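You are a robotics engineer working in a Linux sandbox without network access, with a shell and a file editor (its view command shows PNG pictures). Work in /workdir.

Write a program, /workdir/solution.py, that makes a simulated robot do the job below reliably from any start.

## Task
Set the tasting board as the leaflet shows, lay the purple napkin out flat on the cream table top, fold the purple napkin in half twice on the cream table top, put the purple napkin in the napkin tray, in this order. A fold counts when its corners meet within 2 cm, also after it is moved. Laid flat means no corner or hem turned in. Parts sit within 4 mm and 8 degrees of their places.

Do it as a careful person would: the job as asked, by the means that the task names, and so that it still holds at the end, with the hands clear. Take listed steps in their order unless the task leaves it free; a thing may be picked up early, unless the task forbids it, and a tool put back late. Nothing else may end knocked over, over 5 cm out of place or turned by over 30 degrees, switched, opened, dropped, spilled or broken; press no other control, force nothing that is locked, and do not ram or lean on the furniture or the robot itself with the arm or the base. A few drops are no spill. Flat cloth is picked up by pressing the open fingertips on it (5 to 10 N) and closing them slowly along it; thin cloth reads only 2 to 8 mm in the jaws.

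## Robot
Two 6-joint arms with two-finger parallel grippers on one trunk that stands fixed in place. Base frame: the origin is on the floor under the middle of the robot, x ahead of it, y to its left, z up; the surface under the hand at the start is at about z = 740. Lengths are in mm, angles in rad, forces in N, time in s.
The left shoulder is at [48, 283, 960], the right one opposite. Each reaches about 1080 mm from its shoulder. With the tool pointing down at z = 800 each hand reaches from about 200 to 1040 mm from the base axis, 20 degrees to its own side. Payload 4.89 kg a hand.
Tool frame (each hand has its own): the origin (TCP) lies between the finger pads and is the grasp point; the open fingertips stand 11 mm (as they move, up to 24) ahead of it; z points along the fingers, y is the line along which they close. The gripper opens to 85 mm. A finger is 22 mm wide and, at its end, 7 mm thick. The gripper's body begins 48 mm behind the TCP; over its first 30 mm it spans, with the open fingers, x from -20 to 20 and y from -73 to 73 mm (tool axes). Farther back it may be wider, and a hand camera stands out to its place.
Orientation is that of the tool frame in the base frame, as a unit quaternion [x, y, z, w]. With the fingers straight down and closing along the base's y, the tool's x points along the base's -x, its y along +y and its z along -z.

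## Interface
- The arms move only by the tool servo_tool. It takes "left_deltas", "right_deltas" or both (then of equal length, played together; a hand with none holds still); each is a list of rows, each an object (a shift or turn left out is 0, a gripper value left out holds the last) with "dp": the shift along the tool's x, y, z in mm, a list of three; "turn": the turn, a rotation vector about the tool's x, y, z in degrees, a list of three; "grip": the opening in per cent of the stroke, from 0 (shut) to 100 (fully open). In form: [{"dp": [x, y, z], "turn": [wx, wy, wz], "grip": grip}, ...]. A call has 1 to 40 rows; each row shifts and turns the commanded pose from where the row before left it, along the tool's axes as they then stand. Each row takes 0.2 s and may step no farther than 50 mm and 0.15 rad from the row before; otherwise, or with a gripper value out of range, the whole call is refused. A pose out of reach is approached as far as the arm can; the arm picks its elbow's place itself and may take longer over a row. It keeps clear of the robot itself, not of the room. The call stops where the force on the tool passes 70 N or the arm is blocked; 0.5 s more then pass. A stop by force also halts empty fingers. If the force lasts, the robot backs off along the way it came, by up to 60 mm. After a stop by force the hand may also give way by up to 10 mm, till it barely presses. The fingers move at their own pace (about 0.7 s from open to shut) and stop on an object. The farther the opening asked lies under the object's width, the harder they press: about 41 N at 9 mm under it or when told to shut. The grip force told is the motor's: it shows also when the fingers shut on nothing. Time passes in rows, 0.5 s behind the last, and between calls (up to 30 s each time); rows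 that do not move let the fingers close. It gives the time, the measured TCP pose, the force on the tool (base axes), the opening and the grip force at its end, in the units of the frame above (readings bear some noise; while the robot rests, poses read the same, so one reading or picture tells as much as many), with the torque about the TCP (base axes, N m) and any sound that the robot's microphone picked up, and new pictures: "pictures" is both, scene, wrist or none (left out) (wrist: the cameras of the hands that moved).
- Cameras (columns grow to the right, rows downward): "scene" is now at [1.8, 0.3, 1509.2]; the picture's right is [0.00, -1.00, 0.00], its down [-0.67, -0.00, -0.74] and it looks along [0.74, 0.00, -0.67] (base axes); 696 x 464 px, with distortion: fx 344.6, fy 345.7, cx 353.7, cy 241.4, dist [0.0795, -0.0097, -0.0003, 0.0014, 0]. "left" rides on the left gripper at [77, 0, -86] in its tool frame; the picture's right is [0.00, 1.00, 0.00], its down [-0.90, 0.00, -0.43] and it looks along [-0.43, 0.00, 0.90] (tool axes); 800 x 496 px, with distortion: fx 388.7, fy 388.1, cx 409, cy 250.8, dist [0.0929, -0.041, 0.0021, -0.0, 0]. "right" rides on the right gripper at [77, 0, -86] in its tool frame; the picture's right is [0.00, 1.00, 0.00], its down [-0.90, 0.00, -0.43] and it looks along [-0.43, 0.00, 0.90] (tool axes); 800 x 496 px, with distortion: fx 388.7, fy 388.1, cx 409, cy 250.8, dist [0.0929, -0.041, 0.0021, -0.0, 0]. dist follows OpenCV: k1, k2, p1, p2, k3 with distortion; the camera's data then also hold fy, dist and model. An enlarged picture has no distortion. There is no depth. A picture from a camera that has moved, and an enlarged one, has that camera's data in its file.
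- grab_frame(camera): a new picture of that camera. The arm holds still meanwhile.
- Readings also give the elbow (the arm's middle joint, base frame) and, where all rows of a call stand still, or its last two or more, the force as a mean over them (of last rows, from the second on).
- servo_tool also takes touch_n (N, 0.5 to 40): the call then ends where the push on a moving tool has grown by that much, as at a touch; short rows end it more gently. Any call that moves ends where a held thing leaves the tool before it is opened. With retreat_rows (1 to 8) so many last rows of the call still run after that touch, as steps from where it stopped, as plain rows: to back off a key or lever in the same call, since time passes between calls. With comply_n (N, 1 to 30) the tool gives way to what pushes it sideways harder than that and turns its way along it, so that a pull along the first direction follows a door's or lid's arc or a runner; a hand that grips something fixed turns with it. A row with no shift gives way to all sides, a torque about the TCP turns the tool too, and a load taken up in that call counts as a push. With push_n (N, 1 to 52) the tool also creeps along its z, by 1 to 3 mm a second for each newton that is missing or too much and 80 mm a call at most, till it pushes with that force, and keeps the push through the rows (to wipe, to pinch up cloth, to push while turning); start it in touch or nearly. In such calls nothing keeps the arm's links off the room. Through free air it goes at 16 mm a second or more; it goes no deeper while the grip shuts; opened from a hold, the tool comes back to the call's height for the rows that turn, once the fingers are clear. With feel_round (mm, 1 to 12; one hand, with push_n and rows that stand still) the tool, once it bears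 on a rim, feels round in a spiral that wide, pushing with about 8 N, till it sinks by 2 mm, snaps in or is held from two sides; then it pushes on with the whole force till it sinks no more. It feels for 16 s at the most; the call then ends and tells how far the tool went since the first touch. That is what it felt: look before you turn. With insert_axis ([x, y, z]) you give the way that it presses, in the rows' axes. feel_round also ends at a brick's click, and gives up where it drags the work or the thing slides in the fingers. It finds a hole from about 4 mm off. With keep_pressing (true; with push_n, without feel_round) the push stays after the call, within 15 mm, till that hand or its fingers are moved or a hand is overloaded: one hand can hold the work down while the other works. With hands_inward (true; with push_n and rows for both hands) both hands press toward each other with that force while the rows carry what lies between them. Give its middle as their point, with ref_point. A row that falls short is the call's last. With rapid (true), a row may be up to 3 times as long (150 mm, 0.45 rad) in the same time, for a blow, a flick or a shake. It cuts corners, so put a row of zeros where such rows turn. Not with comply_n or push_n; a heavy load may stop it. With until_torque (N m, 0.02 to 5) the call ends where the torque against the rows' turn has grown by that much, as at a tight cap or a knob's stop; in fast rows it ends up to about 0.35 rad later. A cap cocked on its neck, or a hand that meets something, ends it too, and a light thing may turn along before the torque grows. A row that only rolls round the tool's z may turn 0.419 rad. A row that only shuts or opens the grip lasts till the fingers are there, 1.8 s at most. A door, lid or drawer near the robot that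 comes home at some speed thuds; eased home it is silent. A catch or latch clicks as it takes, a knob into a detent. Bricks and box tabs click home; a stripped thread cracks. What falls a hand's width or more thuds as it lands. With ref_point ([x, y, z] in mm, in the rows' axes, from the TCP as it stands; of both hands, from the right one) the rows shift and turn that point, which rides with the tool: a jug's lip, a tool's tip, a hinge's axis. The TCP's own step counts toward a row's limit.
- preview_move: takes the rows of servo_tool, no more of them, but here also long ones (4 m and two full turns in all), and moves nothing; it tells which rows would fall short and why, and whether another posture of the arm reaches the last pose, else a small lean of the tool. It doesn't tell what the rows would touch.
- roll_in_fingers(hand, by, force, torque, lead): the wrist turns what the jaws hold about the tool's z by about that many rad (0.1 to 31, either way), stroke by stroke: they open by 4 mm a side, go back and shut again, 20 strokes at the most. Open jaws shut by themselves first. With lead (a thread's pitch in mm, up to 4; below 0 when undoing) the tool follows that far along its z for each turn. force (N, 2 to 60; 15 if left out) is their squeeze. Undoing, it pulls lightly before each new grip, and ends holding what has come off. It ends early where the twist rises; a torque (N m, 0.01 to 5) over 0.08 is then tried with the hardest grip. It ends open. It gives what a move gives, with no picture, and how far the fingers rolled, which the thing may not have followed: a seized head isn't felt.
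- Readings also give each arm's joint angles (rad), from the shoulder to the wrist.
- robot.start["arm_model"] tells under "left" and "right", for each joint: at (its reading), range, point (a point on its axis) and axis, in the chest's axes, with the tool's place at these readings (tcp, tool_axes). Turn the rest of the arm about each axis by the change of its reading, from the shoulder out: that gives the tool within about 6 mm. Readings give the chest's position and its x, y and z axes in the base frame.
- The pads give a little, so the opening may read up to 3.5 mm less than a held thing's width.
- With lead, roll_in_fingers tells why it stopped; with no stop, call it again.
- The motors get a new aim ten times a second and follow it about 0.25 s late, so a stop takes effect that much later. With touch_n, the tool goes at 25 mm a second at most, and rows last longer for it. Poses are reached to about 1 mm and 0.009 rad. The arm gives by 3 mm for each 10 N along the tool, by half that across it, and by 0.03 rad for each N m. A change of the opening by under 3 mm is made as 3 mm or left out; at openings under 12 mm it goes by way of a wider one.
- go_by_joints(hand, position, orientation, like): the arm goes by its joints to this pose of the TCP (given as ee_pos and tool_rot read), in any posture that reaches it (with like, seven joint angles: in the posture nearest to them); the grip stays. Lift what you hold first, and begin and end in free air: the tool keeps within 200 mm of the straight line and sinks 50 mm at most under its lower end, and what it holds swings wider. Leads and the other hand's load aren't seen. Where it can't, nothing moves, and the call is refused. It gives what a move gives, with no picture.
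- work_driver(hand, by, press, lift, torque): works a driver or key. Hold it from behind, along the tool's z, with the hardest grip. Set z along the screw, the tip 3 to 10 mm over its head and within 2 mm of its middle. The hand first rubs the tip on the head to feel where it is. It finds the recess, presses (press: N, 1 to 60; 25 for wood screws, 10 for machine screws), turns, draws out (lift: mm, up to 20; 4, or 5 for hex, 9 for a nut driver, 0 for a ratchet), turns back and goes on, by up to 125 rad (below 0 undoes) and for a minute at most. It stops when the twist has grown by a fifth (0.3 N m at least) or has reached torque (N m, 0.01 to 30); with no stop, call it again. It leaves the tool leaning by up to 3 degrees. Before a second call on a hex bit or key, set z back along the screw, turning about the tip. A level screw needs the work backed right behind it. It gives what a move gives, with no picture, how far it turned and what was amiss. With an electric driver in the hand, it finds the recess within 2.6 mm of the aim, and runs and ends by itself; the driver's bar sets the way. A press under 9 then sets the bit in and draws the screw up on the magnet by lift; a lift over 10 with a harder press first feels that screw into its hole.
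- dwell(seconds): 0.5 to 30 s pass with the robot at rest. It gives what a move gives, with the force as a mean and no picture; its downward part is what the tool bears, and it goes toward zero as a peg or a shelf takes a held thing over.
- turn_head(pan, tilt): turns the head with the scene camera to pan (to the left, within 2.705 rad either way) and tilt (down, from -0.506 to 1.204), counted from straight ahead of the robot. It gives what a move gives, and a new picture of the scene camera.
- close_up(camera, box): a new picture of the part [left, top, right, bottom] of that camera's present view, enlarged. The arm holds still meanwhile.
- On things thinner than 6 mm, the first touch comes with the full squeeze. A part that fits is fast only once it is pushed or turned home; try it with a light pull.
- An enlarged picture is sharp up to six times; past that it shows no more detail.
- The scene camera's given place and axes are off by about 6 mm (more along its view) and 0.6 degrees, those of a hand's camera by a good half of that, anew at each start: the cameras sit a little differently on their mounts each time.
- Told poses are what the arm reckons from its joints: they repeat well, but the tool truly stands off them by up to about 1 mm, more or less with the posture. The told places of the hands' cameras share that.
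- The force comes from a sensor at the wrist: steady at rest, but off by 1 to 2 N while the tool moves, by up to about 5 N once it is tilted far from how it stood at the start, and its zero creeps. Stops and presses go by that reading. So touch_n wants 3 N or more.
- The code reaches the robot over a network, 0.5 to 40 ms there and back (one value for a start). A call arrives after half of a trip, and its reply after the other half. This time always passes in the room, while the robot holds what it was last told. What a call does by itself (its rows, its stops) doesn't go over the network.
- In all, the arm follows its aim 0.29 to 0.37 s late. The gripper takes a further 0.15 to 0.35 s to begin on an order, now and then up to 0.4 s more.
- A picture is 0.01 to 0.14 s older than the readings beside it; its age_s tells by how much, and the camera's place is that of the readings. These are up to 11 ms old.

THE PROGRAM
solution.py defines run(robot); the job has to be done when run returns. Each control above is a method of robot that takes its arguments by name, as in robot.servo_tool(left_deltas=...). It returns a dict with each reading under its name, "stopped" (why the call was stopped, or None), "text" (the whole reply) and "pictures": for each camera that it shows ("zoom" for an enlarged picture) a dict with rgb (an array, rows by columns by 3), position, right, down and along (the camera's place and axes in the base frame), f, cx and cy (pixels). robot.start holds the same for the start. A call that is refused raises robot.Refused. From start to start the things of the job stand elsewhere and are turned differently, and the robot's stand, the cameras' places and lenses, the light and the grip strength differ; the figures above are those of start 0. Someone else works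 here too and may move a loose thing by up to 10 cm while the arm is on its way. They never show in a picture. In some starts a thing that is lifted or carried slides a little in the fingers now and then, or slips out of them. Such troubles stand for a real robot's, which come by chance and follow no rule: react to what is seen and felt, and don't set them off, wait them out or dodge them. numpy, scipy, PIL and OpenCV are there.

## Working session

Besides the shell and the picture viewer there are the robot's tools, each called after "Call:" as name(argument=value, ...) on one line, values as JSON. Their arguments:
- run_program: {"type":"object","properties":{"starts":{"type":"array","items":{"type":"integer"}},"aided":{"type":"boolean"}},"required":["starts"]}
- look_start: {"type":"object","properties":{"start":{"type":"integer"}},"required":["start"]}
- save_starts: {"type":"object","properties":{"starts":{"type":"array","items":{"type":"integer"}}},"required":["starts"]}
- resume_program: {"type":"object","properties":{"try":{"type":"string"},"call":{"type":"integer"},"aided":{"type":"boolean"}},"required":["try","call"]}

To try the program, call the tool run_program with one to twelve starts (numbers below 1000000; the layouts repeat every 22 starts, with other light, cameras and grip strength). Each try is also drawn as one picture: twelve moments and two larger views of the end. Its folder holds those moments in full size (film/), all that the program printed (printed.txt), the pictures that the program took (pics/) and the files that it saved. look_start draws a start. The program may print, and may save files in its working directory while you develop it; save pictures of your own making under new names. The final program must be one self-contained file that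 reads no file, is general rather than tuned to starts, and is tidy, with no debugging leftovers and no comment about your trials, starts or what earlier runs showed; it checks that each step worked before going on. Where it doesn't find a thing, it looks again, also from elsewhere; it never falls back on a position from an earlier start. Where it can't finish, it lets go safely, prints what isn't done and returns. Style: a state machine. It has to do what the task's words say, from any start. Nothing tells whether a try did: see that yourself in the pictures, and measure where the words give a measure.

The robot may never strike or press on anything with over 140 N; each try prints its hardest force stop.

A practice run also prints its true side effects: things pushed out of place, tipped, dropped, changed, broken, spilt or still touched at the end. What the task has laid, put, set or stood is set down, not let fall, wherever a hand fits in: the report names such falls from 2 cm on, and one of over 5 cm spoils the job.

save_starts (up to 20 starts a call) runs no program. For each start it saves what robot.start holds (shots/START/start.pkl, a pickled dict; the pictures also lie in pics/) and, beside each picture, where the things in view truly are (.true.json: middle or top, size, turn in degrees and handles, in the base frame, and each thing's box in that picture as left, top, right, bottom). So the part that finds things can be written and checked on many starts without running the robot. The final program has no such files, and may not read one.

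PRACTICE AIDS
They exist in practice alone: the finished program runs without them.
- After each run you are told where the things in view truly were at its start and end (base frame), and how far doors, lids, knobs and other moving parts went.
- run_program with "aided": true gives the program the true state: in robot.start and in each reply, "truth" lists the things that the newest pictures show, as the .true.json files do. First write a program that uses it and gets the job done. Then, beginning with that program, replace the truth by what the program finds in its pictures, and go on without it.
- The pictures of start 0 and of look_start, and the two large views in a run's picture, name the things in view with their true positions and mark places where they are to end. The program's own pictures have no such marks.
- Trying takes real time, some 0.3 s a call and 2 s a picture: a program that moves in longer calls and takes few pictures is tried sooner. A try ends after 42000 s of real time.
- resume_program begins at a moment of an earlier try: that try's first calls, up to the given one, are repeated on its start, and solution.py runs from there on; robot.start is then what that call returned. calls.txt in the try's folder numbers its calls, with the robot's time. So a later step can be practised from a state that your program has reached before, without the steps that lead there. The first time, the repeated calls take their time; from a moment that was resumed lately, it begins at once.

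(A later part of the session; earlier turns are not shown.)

```bash
cd /workdir; cat src/f_job.py src/g_cloth.py src/z_run.py
```

```text
# ------------------------------------------------------------------ the job

class Scene:
    """What is known of the things on the table, and the ways of looking for them."""

    SURVEY = ((660, 470, 0), (780, 400, 0), (800, 170, 0), (670, 90, 0))      # x, y to the own side, yaw

    def __init__(self, arms):
        self.arms = arms
        self.table = self.board = self.holder = self.tray = self.heap = None
        self.cups, self.signs = {}, {}            # loose ones, by colour
        self.set_cups, self.set_signs = {}, {}    # colours on the board, by seat

    def look_round(self, hand, shift=0.0):
        shots = []
        self.arms.park(*(other for other in HANDS if other != hand))
        for x, y, yaw in self.SURVEY:
            pose = hand_pose((x + 0.3 * shift, SIDE[hand] * y + shift), TABLE + 290, yaw + 0.4 * shift)
            self.arms.travel(hand, within_reach(hand, pose), grip=STROKE)
            picture = self.arms.picture(hand)
            shots.append((picture, self.arms.pose(hand).rotation))
        error = mount_error([View(picture) for picture, _ in shots], shots[-1][1], self.arms.width(hand))
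        log("mount", hand, error) #DBG
        if error is not None:
            self.arms.mount[hand] = error
        return [View(picture, rotation.apply(self.arms.mount[hand])) for picture, rotation in shots]

    def survey(self):
        """Look at the whole table and find everything that is not set yet."""
        for shift in (0, -50, 50):
            views = self.look_round("left", shift) + self.look_round("right", shift)
            missing = self.take_stock(views)
            if not missing:
                return
        raise Stuck("not found: " + ", ".join(missing))

    def take_stock(self, views):
        if self.table is None:
            self.table = find_table(views)
        self.tray = find_tray(views, self.table)
        self.heap = GRID[table_chart(views, "purple", TABLE + 15, self.table) > 0]
        self.board = find_board(views, self.table)
        self.holder = find_holder(views, self.table, self.board)
        things = {"tray": self.tray, "board": self.board, "sign holder": self.holder}
        if self.holder is not None:
            self.signs = {colour: find_sign(views, colour, self.holder)
                          for colour in COLOURS if colour not in self.set_signs.values()}
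        things.update({colour + " sign": pose for colour, pose in self.signs.items()})
        self.signs = {colour: pose for colour, pose in self.signs.items() if pose is not None}
        self.hide_signs(views)
        self.cups = {}
        for colour in COLOURS:
            if colour not in self.set_cups.values():
                things[colour + " cup"] = place = find_cup(views, colour, self.table, self.cups.values())
                if place is not None:
                    self.cups[colour] = place
        return [name for name, pose in things.items() if pose is None]

    def seat(self, seat, line):
        return np.r_[placed((seat, line), self.board), self.board[2]]

    def hide_signs(self, views):
        shapes = [placed(sign_shape(HOLDER_FLOOR), pose) for pose in self.signs.values()]
        if self.board is not None:
            shapes += [placed(sign_shape(BOARD_TOP - SEAT_DEPTH), self.seat(seat, SLOT_LINE)) for seat in self.set_signs]
        for view, shape in product(views, shapes):
            view.hide(shape)

    def blocks(self, *without):
        """The things that stand on the table, as obstacles."""
        foot = BOARD_TOP - SEAT_DEPTH
        blocks = {"tray": Block(self.tray, TRAY_SIZE, 0, TRAY_TOP), "board": Block(self.board, BOARD_SIZE, 0, BOARD_TOP),
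                  "holder": Block(self.holder, HOLDER_SIZE, 0, TABLE + 16)}
        for colour, place in self.cups.items():
            blocks[colour + " cup"] = Block(np.r_[place, 0], (0, 0), CUP_RADIUS, TABLE + CUP_HEIGHT + 2)
        for colour, pose in self.signs.items():
            blocks[colour + " sign"] = Block(pose, SIGN_SIZE, 0, HOLDER_FLOOR + SIGN_HEIGHT)
        for seat, colour in self.set_cups.items():
            blocks[colour + " cup"] = Block(self.seat(seat, WELL_LINE), (0, 0), CUP_RADIUS, foot + CUP_HEIGHT + 2)
        for seat, colour in self.set_signs.items():
            blocks[colour + " sign"] = Block(self.seat(seat, SLOT_LINE), SIGN_SIZE, 0, foot + SIGN_HEIGHT)
        if len(self.heap):
            centre, size, yaw = cv2.minAreaRect(np.float32(self.heap))
            blocks["napkin"] = Block(np.r_[centre, yaw], size, 0, TABLE + 66)
        return [block for name, block in blocks.items() if name not in without]

    def height_over(self, points, margin, *without):
        """Height of the tallest thing within the margin of these points."""
        return max([TABLE] + [block.top for block in self.blocks(*without)
                              if gap(points, block.pose, block.size).min() - block.radius < margin])

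    def see_board(self, hand):
        """Look at the board again from where the hand is; tells whether it was where expected."""
        views = [self.arms.look(hand)]
        self.hide_signs(views)
        for seat in self.set_cups:
            views[0].hide(placed(cup_shape(BOARD_TOP - SEAT_DEPTH), self.seat(seat, WELL_LINE)))
        board = fit_board(views, self.board)
        if board is None:
            return False
        shift, self.board = length(board[:2] - self.board[:2]), board
        return shift < 12

    def see_sign(self, hand, colour):
        views = [self.arms.look(hand)]
        holder = fit_holder(views, self.holder)
        pose = None if holder is None else find_sign(views, colour, holder)
        if pose is not None:
            self.holder, self.signs[colour] = holder, pose
        return pose is not None

    def see_cup(self, hand, colour):
        views = [self.arms.look(hand)]
        self.hide_signs(views)
        place = find_cup(views, colour, self.table, [place for other, place in self.cups.items() if other != colour])
        if place is None:
            return False
        shift, self.cups[colour] = length(place - self.cups[colour]), place
        return shift < 15


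class BoardWork:
    """The states that set the tasting board. Each returns the next state."""

    CARRY = [Hold("right", 0.0, tilt) for tilt in TILTS if abs(tilt) <= 30]
    SLIDE = sorted((Hold(*parts) for parts in product(HANDS[::-1], WEBS, TILTS)),
                   key=lambda hold: abs(hold.tilt) + 0.2 * abs(hold.web))

    def survey(self):
        self.count("look over the table", 12)
        self.scene.survey()
        return self.next_on_board if self.orders else self.read_leaflet

    def read_leaflet(self):
        self.arms.park(*HANDS)
        back = self.scene.table[0] + TABLE_SIZE[0] / 2 + 70
        for shift in (0, 250, -250, 500, -500):
            wide = View(self.arms.picture("scene"))
            y = self.scene.table[1] + shift
            region = wide.pixels([[back, y + 260, TABLE + 330], [back, y - 260, TABLE + 20]])
            view = self.arms.enlarged("scene", wide, region, 0)
            corners = find_plan(view)
            if corners is not None:
                view = self.arms.enlarged("scene", wide, wide.pixels(view.origin + 1e3 * view.rays(corners)), 25)
                corners = find_plan(view)
            self.orders = None if corners is None else read_plan(view, corners)
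            log("leaflet", self.orders) #DBG
            if self.orders:
                return self.next_on_board
        raise Stuck("the leaflet cannot be read")

    def next_on_board(self):
        scene = self.scene
        if not scene.set_signs and not self.board_at_hand():
            return self.clear_place
        if len(scene.set_signs) < len(SEATS):
            return self.set_sign
        return self.set_cup if len(scene.set_cups) < len(SEATS) else self.check_board

    # -- bringing the board to the front right, where the hand reaches it and the napkin has room

    def board_at_hand(self):
        board, table = self.scene.board, self.scene.table
        return board[0] < table[0] - 80 and board[1] < table[1] - 400

    def board_place(self):
        """The place for the board, and the cups that stand in its way."""
        scene, options = self.scene, []
        fixed = scene.blocks("board", *(colour + " cup" for colour in COLOURS))
        for x, y, yaw in product(range(-218, -99, 10), range(-500, -429, 10), range(-110, -69, 10)):
            pose = np.array([scene.table[0] + x, scene.table[1] + y, yaw])
            if gap(placed(rectangle(BOARD_SIZE), pose), scene.table, TABLE_SIZE).max() < -19:
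                cups = [colour for colour, place in scene.cups.items() if gap(place, pose, BOARD_SIZE) < CUP_RADIUS + 24]
                room = min(clearance(raised(placed(traced(rectangle(BOARD_SIZE), 15), pose), TABLE), fixed), 35)
                options.append((100 * len(cups) - 20 * room + 0.5 * y + 0.1 * x + abs(yaw + 90), pose, cups))
        return min(options, key=lambda option: option[0])[1:]

    def clear_place(self):
        scene = self.scene
        place, cups = self.board_place()
        if not cups:
            return self.fetch_board
        self.count("make room for the board", 10)
        colour = cups[0]
        spots = GRID[::3, ::3].reshape(-1, 2)
        blocks = scene.blocks(colour + " cup") + [Block(place, BOARD_SIZE, 0, BOARD_TOP)]
        room = np.min([gap(spots, block.pose, block.size) - block.radius for block in blocks]
                      + [10 - gap(spots, scene.table, TABLE_SIZE)], 0)
        cost = (length(spots - scene.cups[colour]) - 12 * np.minimum(room, 66)
                + 20 * np.maximum(length(spots - SHOULDERS["right"]) - 830, 0))
        spot = spots[cost.argmin()]
        held = self.take_cup(colour)
        if held is None:
            return self.survey
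        target = held.at(spot)
        if not self.carry(target, CUP_HEIGHT - self.CUP_DIP, 45, colour + " cup"):
            return self.lost
        self.lower(target, 10)
        self.let_go(62, 35)
        scene.cups[colour] = spot
        return self.clear_place

    def take_board(self, hold):
        """Look at the board from close by and grip it; tells whether the hand holds it."""
        arms, scene, hand = self.arms, self.scene, hold.hand
        arms.park(*(other for other in HANDS if other != hand))
        planned = scene.board
        grip = self.board_grip(hold, planned)
        arms.travel(hand, within_reach(hand, grip._replace(tip=grip.tip - [40, 0, -110], lean=grip.lean * 0)), grip=STROKE)
        if not scene.see_board(hand):
            return False
        grip = self.board_grip(hold, scene.board)
        arms.move(hand, within_reach(hand, grip.at(z=FREE_HEIGHT)), grip.at(z=grip.tip[2] + 25), grip=WEBS[hold.web])
        arms.settle(hand, grip.at(z=grip.tip[2] + 25))
        if arms.move(hand, grip, touch_n=8):
            arms.grip(hand, 0)
            if arms.holds(hand, *((12, 23) if abs(hold.web) > 100 else (26, 42))):
                return True
        self.let_go(WEBS[hold.web], 25, hand)
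        return False

    @staticmethod
    def board_grip(hold, board, lift=0.0, wish=0.0):
        pose = board_hand(board, hold, lift)
        return pose._replace(yaw=nearest(pose.yaw, wish))

    def lead_board(self, hold, way, lift):
        path = [self.board_grip(hold, way[0], lift, self.arms.pose(hold.hand).yaw)]
        for board in way[1:]:
            path.append(self.board_grip(hold, board, lift, path[-1].yaw))
        return self.arms.move(hold.hand, *path, step=25 if lift else 14), path[-1]

    def fetch_board(self):
        self.count("bring the board within reach", 10)
        scene = self.scene
        way = board_way(scene.board, self.board_place()[0])
        swept = np.vstack([placed(traced(rectangle(BOARD_SIZE), 20), pose) for pose in board_way(way[0], way[-1], 25)])
        lift = scene.height_over(swept, 15, "board") - TABLE + 16
        hold = holds_along(way, self.CARRY, lift)
        log("carry", hold, lift, way[0], way[-1]) #DBG
        if hold is None:
            return self.slide_board
        if not self.take_board(hold):
            return self.survey
        way = board_way(scene.board, way[-1])
        arrived, end = self.lead_board(hold, way, lift)
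        if not arrived:
            return self.lost
        self.lower(end.at(z=end.tip[2] - lift), 12)
        self.let_go(WEBS[hold.web], 25)
        scene.board = way[-1]
        self.arms.travel("right", hand_pose(scene.board[:2], TABLE + 190), grip=STROKE)
        return self.next_on_board if scene.see_board("right") else self.survey

    def slide_board(self):
        scene = self.scene
        plan = plan_slide(scene.board, scene.blocks("board"), scene.table, self.CARRY, self.SLIDE)
        log("slide", plan and (plan[0], plan[1][0], plan[1][-1])) #DBG
        if plan is None:
            raise Stuck("the board is out of reach")
        hold, way = plan
        if not self.take_board(hold):
            return self.survey
        _, end = self.lead_board(hold, board_way(scene.board, way[-1]), 0.0)
        self.let_go(WEBS[hold.web], 25, hold.hand)
        scene.board = way[-1]
        above = hand_pose(scene.board[:2] - [120, 0], TABLE + 170)
        self.arms.travel(hold.hand, within_reach(hold.hand, above), grip=STROKE)
        return self.fetch_board if scene.see_board(hold.hand) else self.survey

    # -- what the right hand does with signs and cups

    CUP_DIP, SIGN_DIP = 17.0, 28.0        # how far the fingertips reach down beside them

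    def carry(self, target, hanging, margin, name):
        """Take what the hand holds to above the target, just clear of what stands in the way."""
        now = self.arms.pose("right")
        z = self.scene.height_over(np.linspace(now.tip, target.tip, 40), margin, name) + hanging + 14
        z = max(z, now.tip[2])
        path = [within_reach("right", pose.at(z=z)) for pose in (now, target)]
        return self.arms.move("right", path[0], step=15) and self.arms.move("right", path[1], step=30)

    def lower(self, pose, above, force=5, hand="right"):
        """Go down to the pose, the last part by touch; tells how far above it the hand stopped."""
        self.arms.move(hand, pose.at(z=pose.tip[2] + above), step=15)
        self.arms.settle(hand, pose.at(z=pose.tip[2] + above))
        self.arms.move(hand, pose.at(z=pose.tip[2] - 4), step=2.5, touch_n=force)
        return self.arms.pose(hand).tip[2] - pose.tip[2]

    def let_go(self, opening, rise, hand="right"):
        self.arms.grip(hand, opening)
        now = self.arms.pose(hand)
        self.arms.move(hand, now.at(z=now.tip[2] + rise), step=15)

    def lost(self):
        """Something has left the fingers: open them and look over the table again."""
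        self.let_go(50, 40)
        return self.survey

    def best_grip(self, place, z, yaws, opening, name):
        """The most upright grip with one of these yaws that the arm reaches and the fingers have room for."""
        blocks, options = self.scene.blocks(name), []
        for yaw, tilt in product(yaws, (0, 6, -6, 12, -12, 18, -18, 25, -25)):
            pose = hand_pose(place, z, yaw, tilt * along(yaw))
            if overreach("right", pose.at(z=z + 35)) < -2:
                room = clearance(hand_points(pose, opening), blocks)
                options.append((abs(tilt) + 0.03 * abs(yaw) - 4 * min(room, 12), pose))
        if not options:
            raise Stuck("the " + name + " is out of reach")
        return min(options, key=lambda option: option[0])[1]

    def take_cup(self, colour):
        """Look at a cup from above and grip it; gives the hand's pose, or None."""
        arms, scene = self.arms, self.scene
        arms.park("left")
        z = TABLE + CUP_HEIGHT - self.CUP_DIP
        grip = self.best_grip(scene.cups[colour], z, range(-90, 91, 10), 66, colour + " cup")
        arms.travel("right", within_reach("right", grip.at(z=FREE_HEIGHT)), grip=STROKE)
        if not scene.see_cup("right", colour):
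            return None
        grip = grip.at(scene.cups[colour])
        arms.move("right", grip.at(z=z + 30), grip=66, step=25)
        arms.settle("right", grip.at(z=z + 30))
        if arms.move("right", grip, touch_n=5):
            arms.grip("right", 2 * CUP_RADIUS - 5)
            if arms.holds("right", 2 * CUP_RADIUS - 4.5, 2 * CUP_RADIUS + 3):
                return grip
        self.let_go(66, 35)
        return None

    def set_sign(self):
        self.count("set the signs", 12)
        arms, scene = self.arms, self.scene
        seat, colour = next(pair for pair in zip(SEATS, self.orders[0]) if pair[0] not in scene.set_signs)
        arms.park("left")
        sign = scene.signs[colour]
        facing = hand_pose(sign[:2] - turned((0, 25), sign[2]), FREE_HEIGHT, sign[2] + 90)
        arms.travel("right", within_reach("right", facing), grip=STROKE)
        if not scene.see_sign("right", colour):
            return self.survey
        sign = scene.signs[colour]
        turn = wrap(scene.board[2] - sign[2])
        yaws = [yaw for yaw in (sign[2], sign[2] + 180) if abs(nearest(yaw + turn, 0, 360)) < 150]
        grip = self.best_grip(sign[:2], HOLDER_FLOOR + SIGN_HEIGHT - self.SIGN_DIP, yaws, 24, colour + " sign")
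        above = grip.at(z=grip.tip[2] + self.SIGN_DIP + 7)
        arms.move("right", within_reach("right", grip.at(z=FREE_HEIGHT)), above, grip=24)
        arms.settle("right", above)
        if arms.move("right", grip, touch_n=5):
            arms.settle("right", grip)
            arms.grip("right", 0)
        if not arms.holds("right", 1, 7):
            return self.lost
        del scene.signs[colour]

        def in_slot():
            slot = scene.seat(seat, SLOT_LINE)
            turn = wrap(slot[2] - sign[2])
            return hand_pose(slot[:2], BOARD_TOP - SEAT_DEPTH + SIGN_HEIGHT - self.SIGN_DIP,
                             nearest(grip.yaw + turn, 0, 360), turned(grip.lean, turn))

        if not (arms.move("right", grip.at(z=grip.tip[2] + 14), step=5)
                and self.carry(in_slot(), SIGN_HEIGHT - self.SIGN_DIP, 40, colour + " sign")):
            return self.lost
        scene.see_board("right")
        short = self.lower(in_slot(), SEAT_DEPTH + 4)
        log("SIGN short", short) #DBG
        if short > 4:
            arms.servo({"right": [{}] * 2}, push_n=8, feel_round=4, insert_axis=list(arms.pose("right").rotation.inv().apply([0, 0, -1])))
            log("SIGN felt", arms.pose("right").tip - in_slot().tip, arms.reading["text"][-300:]) #DBG
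        self.let_go(24, self.SIGN_DIP + 10)
        scene.set_signs[seat] = colour
        return self.next_on_board

    def set_cup(self):
        self.count("set the cups", 12)
        arms, scene = self.arms, self.scene
        seat, colour = next(pair for pair in zip(SEATS, self.orders[1]) if pair[0] not in scene.set_cups)
        grip = self.take_cup(colour)
        if grip is None:
            return self.survey
        del scene.cups[colour]

        def in_well():
            well = scene.seat(seat, WELL_LINE)
            yaw = nearest(well[2] + 90, 0)
            return hand_pose(well[:2], grip.tip[2] + BOARD_TOP - SEAT_DEPTH - TABLE, yaw, turned(grip.lean, yaw - grip.yaw))

        if not self.carry(in_well(), CUP_HEIGHT - self.CUP_DIP, 45, colour + " cup"):
            return self.lost
        scene.see_board("right")
        short = self.lower(in_well(), SEAT_DEPTH + 5)
        log("CUP short", short) #DBG
        self.let_go(60, self.CUP_DIP + 15)
        scene.set_cups[seat] = colour
        return self.next_on_board

    def check_board(self):
        self.arms.travel("right", hand_pose(self.scene.board[:2] + [20, 0], TABLE + 190), grip=STROKE)
        self.scene.see_board("right")
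        self.done.append("set the tasting board")
        return self.make_room


# ------------------------------------------------------------------ handling cloth

Spot = namedtuple("Spot", "edge inward wish")     # a point of the cloth's edge, the way into the cloth, a handy yaw


def closing_along(direction, wish):
    """The yaw, near the wished one, at which the fingers close along a direction."""
    return nearest(heading(direction) - 90, wish)


class Fingers:
    """What the fingertips do with cloth. Where spots are given for both hands, they work together."""

    BEYOND = 8.0                          # the outer finger stands this far beyond the edge it takes up

    def __init__(self, arms):
        self.arms = arms

    def come_down(self, poses, openings):
        self.arms.servo({hand: [{"grip": 100 * openings[hand] / STROKE}] for hand in poses})
        return self.arms.follow({hand: [pose.at(z=TABLE + 60), pose] for hand, pose in poses.items()})

    def rub(self, strokes, push):
        """Press the fingertips down and lead them through strokes, each a shift, a turn and an opening."""
        rows = {}
        for hand, steps in strokes.items():
            to_tool, rows[hand], yaw = self.arms.pose(hand).rotation.inv(), [], 0.0
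            for i, (shift, turn, opening) in enumerate(steps):
                x, y, _ = to_tool.apply(raised(turned(np.zeros(2) + shift, -yaw), 0))
                rows[hand].append({"dp": [x + 0.02 * (-1) ** i, y, 0], "turn": [0, 0, -turn],
                                   "grip": 100 * opening / STROKE})
                yaw += turn
        return self.arms.servo(rows, **({"push_n": push} if push else {}))

    def rise(self, hands, *heights, step=20):
        poses = {hand: self.arms.pose(hand) for hand in hands}
        return self.arms.follow({hand: [poses[hand].at(z=TABLE + z) for z in heights] for hand in hands}, step=step)

    def pinch(self, spots, depth, tilt, push=14):
        """Sweep the edge against the finger that stands on the cloth, and lift it a little."""
        opening = depth + self.BEYOND
        poses = {hand: hand_pose(spot.edge + spot.inward * (depth - self.BEYOND) / 2, TABLE + 7,
                                 closing_along(spot.inward, spot.wish), tilt * spot.inward)
                 for hand, spot in spots.items()}
        self.come_down(poses, dict.fromkeys(spots, opening))
        widths = np.r_[[opening] * 3, np.linspace(opening, 13, 5)[1:], [0] * 4]
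        if not self.rub({hand: [(spot.inward * (before - after) / 2, 0, after) for before, after in zip(widths, widths[1:])]
                         for hand, spot in spots.items()}, push):
            self.rub({hand: [(0, 0, 0)] * 5 for hand in spots}, push)
        for hand in spots:
            if self.arms.width(hand) > 7:
                self.arms.move(hand, self.arms.pose(hand).at(z=TABLE + 2), grip=15)
                self.arms.grip(hand, 0)
        self.rise(spots, 5, 22, step=10)
        return self.holding(spots)

    def holding(self, hands):
        return all(1.1 < self.arms.width(hand) < 9 for hand in hands)

    def release(self, ways, push=4, opening=34):
        """Open each hand along its way while the other finger stays where it is."""
        widths = np.r_[[0] * (3 if push else 1), np.linspace(14, opening, 4), opening]
        self.rub({hand: [(way * (after - before) / 2, 0, after) for before, after in zip(widths, widths[1:])]
                  for hand, way in ways.items()}, push)
        self.rise(ways, 22, 70)

    def smooth(self, spots, depth=45, tilt=1.0, push=6):
        """Hold the cloth with one finger and wipe the other out over its edge."""
        self.come_down({hand: hand_pose(spot.edge + spot.inward * depth, TABLE + 10,
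                                        closing_along(spot.inward, spot.wish), -tilt * spot.inward)
                        for hand, spot in spots.items()}, dict.fromkeys(spots, 0))
        widths = np.r_[[0] * 4, np.linspace(14, depth + 5, 5), [depth + 5] * 2]
        self.rub({hand: [(spot.inward * (before - after) / 2, 0, after) for before, after in zip(widths, widths[1:])]
                  for hand, spot in spots.items()}, push)
        self.rise(spots, 18, 70)

    def shove(self, hand, pose, shift, turn):
        """Slide and turn the cloth on the table under the spread fingertips."""
        self.come_down({hand: pose.at(z=TABLE + 16)}, {hand: 70})
        count = int(max(length(shift) / 12, abs(turn) / 7)) + 1
        self.rub({hand: [(0, 0, 70)] * 4 + [(shift / count, turn / count, 70)] * count + [(0, 0, 70)] * 2}, 6)
        self.rise([hand], 18, 70)

    def stretch(self, most):
        """Draw the hands apart until the cloth between them is taut; gives their distance."""
        poses = {hand: self.arms.pose(hand) for hand in HANDS}
        left, right = (poses[hand].tip for hand in HANDS)
        self.arms.follow({hand: [poses[hand].at((left + right) / 2 + SIDE[hand] * unit(left - right) * most / 2)]
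                          for hand in HANDS}, step=3, touch_n=3)
        return length(self.arms.pose("left").tip - self.arms.pose("right").tip)


class Job(BoardWork):
    STEPS = ("set the tasting board", "lay the napkin flat", "fold the napkin twice", "put the napkin in the tray")

    def __init__(self, robot):
        self.arms = Arms(robot)
        self.scene = Scene(self.arms)
        self.orders, self.done, self.tries = None, [], Counter()

    def count(self, aim, most):
        """Count a try at something, and give up after too many."""
        self.tries[aim] += 1
        if self.tries[aim] > most:
            raise Stuck("could not " + aim)

    def make_room(self):
        return None


def run(robot):
    job = Job(robot)
    state = job.survey
    state = debug_start(job, state) #DBG
    try:
        while state:
            log("STATE", state.__name__) #DBG
            state = state()
    except (Stuck, robot.Refused) as reason:
        print("Stopped:", reason)
    debug_end(job) #DBG
```

```bash
cd /workdir; cat dev/xc.py dev/x3.py dev/dbg.py dev/runs.py
```

```text
# ---- cloth experiments with truth
def I(a): return np.round(a).astype(int).tolist()
STARTS={263.6:17,339.2:39,291.4:61,347.2:83,275.3:105,287.9:127,340.2:149,324.9:171,350.2:193,360.0:215}
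class X:
    def __init__(s,robot,table):
        s.a=Arms(robot); s.f=Fingers(s.a); f=round(robot.start['pictures']['scene']['f'],1)
        k=list(STARTS).index(f) if f in STARTS else -1
        s.V=table[k%len(table)]; log('VAR',f,s.V); print(*s.V.values(),end=': '); s.last=robot.start
    def truth(s,name): return [t for t in SPY.truth.get(name,[])][-1]
    def nap(s,tag,hands=None):
        if hands: s.a.servo({h:[{}] for h in hands},pictures='wrist')
        t=s.truth('purple napkin'); log('   NAP',tag,I(t['own_corners']),t['lies_open'],t['top_z']); s.open=t['lies_open']; s.top=t['top_z']; return np.array(t['own_corners'])
    def tip(s,h): return s.a.pose(h).tip
    def look(s,c,tag,z=260,h='left'):
        o=[x for x in HANDS if x!=h][0]
        s.a.follow({h:[within_reach(h,hand_pose(c,TABLE+z))],o:[hand_pose((560,SIDE[o]*420),TABLE+260)]},grip=85)
        return s.nap(tag,[h])
    def zoom(s,h,p,half=50):
        v=View(s.a.reading['pictures'][h]); s.a.enlarged(h,v,v.pixels(raised(rectangle((2*half,2*half),p[:2]),743)),0)
    def spread(s,my,x0=630):
        a,f=s.a,s.f; yaw={}
        for h,i in(('right',2),('left',3)):
            for k in range(4):
                C=s.nap(''); d=unit(np.array(s.truth('purple napkin')['centre'][:2])-C[i,:2])
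                ok=f.pinch({h:Spot(C[i,:2],d,heading(d)-SIDE[h]*90)},32,1.2); e=s.nap('first',[h])[i]-s.tip(h)
                if ok and length(e)<30: yaw[h]=a.pose(h).yaw+wrap(-SIDE[h]*45-heading(d)); break
                f.rise([h],6); f.release({h:-d},0); s.nap('again',[h])
            else: return False
        P=lambda h,x,w,z:within_reach(h,hand_pose((x,my+SIDE[h]*w),z,yaw[h]))
        a.follow({h:[a.pose(h).at(z=TABLE+95),P(h,780,115,1040),P(h,880,115,1040)] for h in HANDS},step=35)
        w=f.stretch(280)/2-3; log('STRETCH',2*w+6)
        a.follow({h:[P(h,975,w,1035)] for h in HANDS},step=12); SPY.dwell(seconds=1.5)
        a.follow({h:[P(h,x,w,z) for x,z in [(975,1020),(875,985),(685,810),(x0+23,775),(x0+18,746),(x0,745)]] for h in HANDS},step=20); s.nap('laid',HANDS)
        f.release({h:-along(-SIDE[h]*45) for h in HANDS}); return True
    def arc(s,spots,aim,d,z1,H=.45,tag=''):
        """flat fold along d; aim(C) gives the tip targets"""
        a=s.a; P0={h:a.pose(h) for h in spots}; turn={h:2*wrap(heading(d)-heading(sp.inward)) for h,sp in spots.items()}
        C=s.nap(tag+' up',list(spots))
        for way in([(.08,.3),(.25,.8),(.45,1),(.62,.85),(.74,.62)],[(.88,.3),(.97,.1),(1,0)]):
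            T=aim(C); path={}
            for h in spots:
                D=length(T[h]-P0[h].tip[:2])
                path[h]=[within_reach(h,hand_pose(P0[h].tip[:2]+(T[h]-P0[h].tip[:2])*u,z1+v*H*D,P0[h].yaw+turn[h]*u)) for u,v in way]
            a.follow(path,step=16); C=s.nap(tag+' over',list(spots))
        log('AIM',tag,*[I(s.tip(h)) for h in spots])
        return {h:along(heading(sp.inward)+turn[h]) for h,sp in spots.items()}
def errs(C,pairs): return [round(float(length(C[i,:2]-C[j,:2]))) for i,j in pairs]
def diam(C): return max(errs(C,combinations(range(4),2)))
def stack(C,n,wish):
    m=C[:,:2].mean(0); al=(C[:,:2]-m)@n; return Spot(m+n*al.min(),n,wish),min(np.ptp(al),25)
def run(robot):
    try: experiment(robot)
    except Exception: log(traceback.format_exc()); print(traceback.format_exc()[-600:])
    debug_end(None)
EDGE=570.
def shove2(a,holds,centre,shift,turn,push=9,opening=70,z=9):
    a.servo({h:[{'grip':100*opening/STROKE}] for h in holds})
    tipback=24-(10.5+57*(np.sqrt(1-((opening/2-5)/57)**2)-.755))
    P={h:p.at(z=TABLE+z-tipback) for h,p in holds.items()}
    a.follow({h:[a.pose(h).at(z=max(a.pose(h).tip[2],TABLE+70)),p.at(z=TABLE+70),p] for h,p in P.items()})
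    a.servo({h:[{}]*4 for h in P},push_n=push)
    P={h:a.pose(h) for h in P}
    for h in P: a.sunk[h]=0
    n=int(abs(turn)/10)+1
    a.follow({h:[p._replace(tip=raised(centre+shift*u+turned(p.tip[:2]-centre,turn*u),p.tip[2]),yaw=p.yaw+turn*u) for u in list(np.arange(1,n+1)/n)+[1]] for h,p in P.items()},step=12,push_n=push)
    a.follow({h:[a.pose(h).at(z=TABLE+z) for z in(14,70)] for h in P},step=20)
def scoop(a,ys,th,back,top=746,x=566):
    c=np.array([np.cos(np.radians(th)),0,np.sin(np.radians(th))])
    def P(h,x,z,w): return Pose(np.array([x,ys[h],z])+c*w/2,-SIDE[h]*90.,np.array([th,0.]))
    w0=top-708
    a.follow({h:[a.pose(h).at(z=max(a.pose(h).tip[2],860)),P(h,560,850,w0),P(h,500,770,w0),P(h,520,708,w0),P(h,x-12,708,w0)] for h in ys},grip=w0)
    a.follow({h:[P(h,x,708,w0)] for h in ys},step=6)
    w1=max(14,top-736)
    for xx,z,w in[(x,720,w0*.7+w1*.3),(x-back*.6,730,w0*.3+w1*.7),(x-back,738,w1),(x+1,739,w1)]:
        a.follow({h:[P(h,xx,z,w)] for h in ys},step=5,grip=w)
    a.follow({h:[P(h,x+1,744,0)]*5 for h in ys},grip=0)
def overfold(x,pairs,th0,th1,z1,sweep,tag):
    a=x.a; P0={h:a.pose(h) for h in pairs}; C=x.nap(tag+' held',list(pairs))
    for way in([(.05,.2),(.25,.8),(.45,1),(.62,.85),(.74,.62)],[(.88,.3),(.97,.1),(1,0)]):
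        path={}
        for h,ends in pairs.items():
            p=a.pose(h); T=np.mean([C[bot,:2]-[-(C[top]-p.tip)@p.axis,(C[top]-p.tip)[1]] for top,bot in ends],0)+[1,0]; D=T[0]-P0[h].tip[0]
            log('DEPTH',h,[I([-(C[top]-p.tip)@p.axis,(C[top]-p.tip)[1]]) for top,bot in ends])
            path[h]=[within_reach(h,hand_pose(P0[h].tip[:2]+(T-P0[h].tip[:2])*u,z1+v*.45*D,P0[h].yaw,(th0+(th1-th0)*min(1,u/.74),0))) for u,v in way]
        a.follow(path,step=16); C=x.nap(tag+' over',list(pairs))
    letgo(a,list(pairs),AHEAD,sweep)
def letgo(a,hands,d,sweep):
    P={h:a.pose(h) for h in hands}
    a.follow({h:[p.at(p.tip[:2]+d*8,p.tip[2]+2)]*4 for h,p in P.items()},grip=22)
    a.follow({h:[p.at(p.tip[:2]+d*(8+sweep),p.tip[2]+3),p.at(p.tip[:2]+d*(22+sweep),p.tip[2]+30),p.at(p.tip[:2]+d*(22+sweep),TABLE+80)] for h,p in P.items()},step=10)
def experiment(robot):
    keys='th s back th1 sweep turn f2 st'.split()
    T=[dict(zip(keys,r)) for r in [(80,24,8,-15,0,2,2,'hang'),(80,24,0,0,25,2,2,'drag'),(80,19,5,-15,25,1,1,'hang'),(65,19,0,-15,0,2,1,'drag'),(80,30,10,-15,0,1,2,'hang'),(65,24,8,0,25,2,2,'drag'),(88,24,8,-15,25,2,1,'hang'),(88,30,10,0,0,1,2,'drag'),(80,19,0,0,0,2,2,'hang'),(80,27,8,-15,25,2,1,'drag')]]
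    x=X(robot,T); a,f,V=x.a,x.f,x.V; my=45
    if not x.spread(my): return
    C=x.nap('released',HANDS); print('flat',errs(C,((1,2),(2,3),(3,0))),x.open,end=' ')
    if x.open<.88: return
    def frame(C,far,near,half):
        d=unit((C[far].sum(0)-C[near].sum(0))[:2]); return C[far,:2].mean(0)-d*145+turned(d,90)*half,d
    for k in range(2):
        c,d=frame(C,[0,1],[2,3],0); u=turned(d,90); sh=np.array([EDGE-V['s']+145,my])-c; tn=-heading(d)
        if k and abs(sh[0])<3 and abs(tn)<1.5: break
        shove2(a,{h:hand_pose(c-d*55+SIDE[h]*u*90,0,-SIDE[h]*0+heading(d)) for h in HANDS},c,sh,tn); C=x.nap('slid',HANDS)
    scoop(a,{'left':C[3,1]-16,'right':C[2,1]+16},V['th'],V['back']); print('w',[a.width(h) for h in HANDS],end=' ')
    overfold(x,{'left':[(3,0)],'right':[(2,1)]},V['th'],V['th1'],TABLE+6,V['sweep'],'f1')
    C=x.look((790,my),'fold1',220); print('f1',I(C[3]-C[0]),I(C[2]-C[1]),x.top,end=' '); x.zoom('left',C[0]); x.zoom('left',C[1])
    if max(errs(C,((0,3),(1,2))))>45: return
    for k in range(5):
        c,d=frame(C,[0,3],[1,2],70); sh=np.array([EDGE-V['s']+145,my])-c; tn=-heading(d); log('POSE',I(sh),tn)
        if abs(sh[0])<3 and abs(tn)<3: break
        if abs(tn)>15: sh=sh+[40,0]
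        if V['turn']==2 and abs(tn)>15: shove2(a,{'left':hand_pose(c+d*100,0,heading(d)-180),'right':hand_pose(c-d*100,0,heading(d))},c,sh,tn)
        else:
            a.park('right'); shove2(a,{'left':hand_pose(c,0,closing_along(d,-tn/2-45))},c,sh,tn,12,80)
        C=x.look((760,my),'turned')
    print('tn',k,I(C[3]-C[0]),I(C[2]-C[1]),end=' '); y=C[1:3,1].mean()
    ys={'right':y+13,'left':y+128} if V['f2']==2 else {'left':y+65}
    scoop(a,ys,V['th'],V['back'],750); print('w',[a.width(h) for h in ys],end=' ')
    if V['f2']==2:
        C=x.nap('',HANDS); off=a.pose('left').tip-a.pose('right').tip; nap=x.nap
        def nap2(tag,hands=None):
            C=nap(tag,hands); off=a.pose('left').tip-a.pose('right').tip; d=unit((C[[0,3]].mean(0)-C0)[:2]); return np.vstack([C,C[1:3].mean(0)+off,C[[0,3]].mean(0)+raised(turned(d,90)*115,0)])
        C0=C[1:3].mean(0); x.nap=nap2; overfold(x,{'right':[(2,3),(1,0)],'left':[(4,5)]},V['th'],V['th1'],TABLE+10,V['sweep'],'f2'); x.nap=nap
    else: overfold(x,{'left':[(2,3),(1,0)]},V['th'],V['th1'],TABLE+10,V['sweep'],'f2')
    C=x.look((790,my),'fold2',180); print('f2',I(C-C.mean(0)),diam(C),x.top,end=' '); x.zoom('left',C.mean(0))
    if diam(C)>45: return
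    c=C[:,:2].mean(0)+[-69,70]; sh=np.array([EDGE-28+69,my+40])-c
    shove2(a,{'left':hand_pose(c,0,0)},c,sh,0,9,70,16); C=x.look((720,my),'slid',180); print('sl',diam(C),end=' ')
    h='left'; scoop(a,{h:C[:,1].mean()+65},V['th'],0,765); C=x.nap('p4',[h]); print('w',a.width(h),end=' ')
    tc=np.array(x.truth('napkin tray')['centre' if 'centre' in x.truth('napkin tray') else 'top'][:2]); e=nearest(x.truth('napkin tray')['yaw'],180,90); d=along(e); y=-90+e-180
    P=lambda s,z,th:within_reach(h,hand_pose(tc+d*s,z,y,-d*th)); p=a.pose(h)
    a.move(h,hand_pose(p.tip[:2]+[25,0],790,-90,(55,0)),hand_pose(p.tip[:2]+[90,0],900,-90,(20,0)),hand_pose(p.tip[:2]+[100,0],930,-90,(10,0)),step=16)
    if V['st']=='hang': a.move(h,P(-85,930,10),step=16); SPY.dwell(seconds=1); x.nap('hung',[h]); way=[(-85,885,10),(-60,850,20),(25,775,30),(50,754,30)]
    else: a.move(h,P(-190,930,10),step=16); x.nap('hung',[h]); way=[(-170,870,15),(-90,800,25),(0,775,30),(50,754,30)]
    a.move(h,*[P(*w) for w in way],step=14); x.nap('stow held',[h]); letgo(a,[h],d,10)
    C=x.look(tc+[30,0],'stow',190); print('st',I(C-C.mean(0)),diam(C),I((C.mean(0)[:2]-tc)@np.array([d,turned(d,90)]).T)); x.zoom('left',C.mean(0))


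# ---- debugging harness (not part of the final program)
import time, pickle, traceback
np.set_printoptions(precision=1, suppress=True, linewidth=200)
LOG=open('log.txt','w'); T0=time.time()
def log(*a): print(*[np.round(x,2) if isinstance(x,float) else x for x in a],file=LOG,flush=True)
class Spy:
    def __init__(s,robot):
        s.r=robot; s.start=robot.start; s.Refused=robot.Refused; s.n=0; s.rec=[]; s.truth={}; s.note('start',{},robot.start)
    def note(s,name,kw,L):
        T=L.get('truth') or []
        if T:
            s.now=T
            for nm in set(t['name'] for t in T):
                new=[t for t in T if t['name']==nm]
                s.truth[nm]=new
        if L.get('pictures'): s.rec.append(dict(n=s.n,cams=list(L['pictures']),**{k:v for k,v in L.items() if k not in('pictures','text','arm_model')}))
        if name in('servo_tool','dwell'):
            hs=[h for h in HANDS if h+'_deltas' in kw] or HANDS
            log(' #%d t%.1f w%.0f'%(s.n,L['time_s'],time.time()-T0),*['%s%s F%s w%.1f g%.0f'%(h[0],L[h+'_ee_pos'],L[h+'_force'],L[h+'_grip_width'],L[h+'_grasp_force']) for h in hs],*[k for k in kw if 'deltas' not in k],(L['stopped'] or '')[:70],*[l[:140] for l in L['text'].split('\n') if any(w in l for w in('reach','clear of','short','sound','thud','click'))])
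        elif name!='start': log(' #%d'%s.n,name,kw.get('camera',''))
    def __getattr__(s,name):
        f=getattr(s.r,name)
        def g(**kw):
            s.n+=1; L=f(**kw)
            s.note(name,kw,L)
            return L
        return g
_Arms=Arms
class Arms(_Arms):
    def __init__(s,robot):
        global SPY
        SPY=Spy(robot); _Arms.__init__(s,SPY)
def tr(name,key='centre'): return [t for t in SPY.truth.get(name,[]) if key in t]
def trpose(t): return np.array([*t['centre'][:2],t['yaw']],float)
def debug_start(job,state): return state
def debug_end(job):
    pickle.dump(SPY.rec,open('rec.pkl','wb')); log('END',time.time()-T0)
_run=run
def run(robot):
    try: _run(robot)
    except Exception:
        log(traceback.format_exc()); print(traceback.format_exc()[-600:]); debug_end(None)
import sys,pickle,json,time,glob,os
exec(''.join(open('/workdir/src/'+f).read() for f in('a_head.py','b_see.py','c_find.py','d_arm.py')))
np.set_printoptions(precision=1,suppress=True,linewidth=200)
def pic(path):
    d=json.load(open(path+'.json')); d['rgb']=cv2.imread(path+'.png')[:,:,::-1].copy(); return d
def load(run):
    run='/workdir/runs/'+run
    R=pickle.load(open(run+'/rec.pkl','rb')); files=sorted(glob.glob(run+'/pics/*.png'),key=lambda f:int(os.path.basename(f).split('_')[0]))
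    groups={}
    for f in files: groups.setdefault(int(os.path.basename(f).split('_')[0]),[]).append(f[:-4])
    G=[groups[k] for k in sorted(groups)]
    assert len(G)==len(R),(len(G),len(R))
    out=[]
    for r,g in zip(R,G):
        for f in g: out.append(dict(r,cam=f.split('_')[-1],file=f))
    return out
def rot(r): return Rotation.from_quat(r[r['cam']+'_tool_rot'])
def draw(view,items,k=1):
    im=np.uint8(np.clip(view.rgb[...,::-1]*200,0,255)).copy(); im[view.hidden>0]//=2; im=cv2.resize(im,None,fx=k,fy=k,interpolation=cv2.INTER_CUBIC)
    for shapes,pose in items:
      if pose is None: continue
      pose=np.r_[pose,0]
      for s in shapes:
        p,t=silhouette(view,placed(s,pose[:3]),3)
        for q in (view.pixels(p)+.5)*k-.5: cv2.circle(im,tuple(np.int32(np.round(q)).tolist()),0,(0,255,0),-1)
    return im
def errv(T,name,p,per=360):
    if p is None: return None
    c=[t for t in T if t['name']==name and 'centre' in t]
    if not c: return None
    t=min(c,key=lambda t:length(np.array(t['centre'][:2])-p[:2]))
    return np.r_[p[:2]-t['centre'][:2],[wrap(p[2]-t['yaw'],per)] if len(p)>2 else []]
RUNS=['018_start0']+sorted(os.path.basename(f) for f in glob.glob('/workdir/runs/019_*'))
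```

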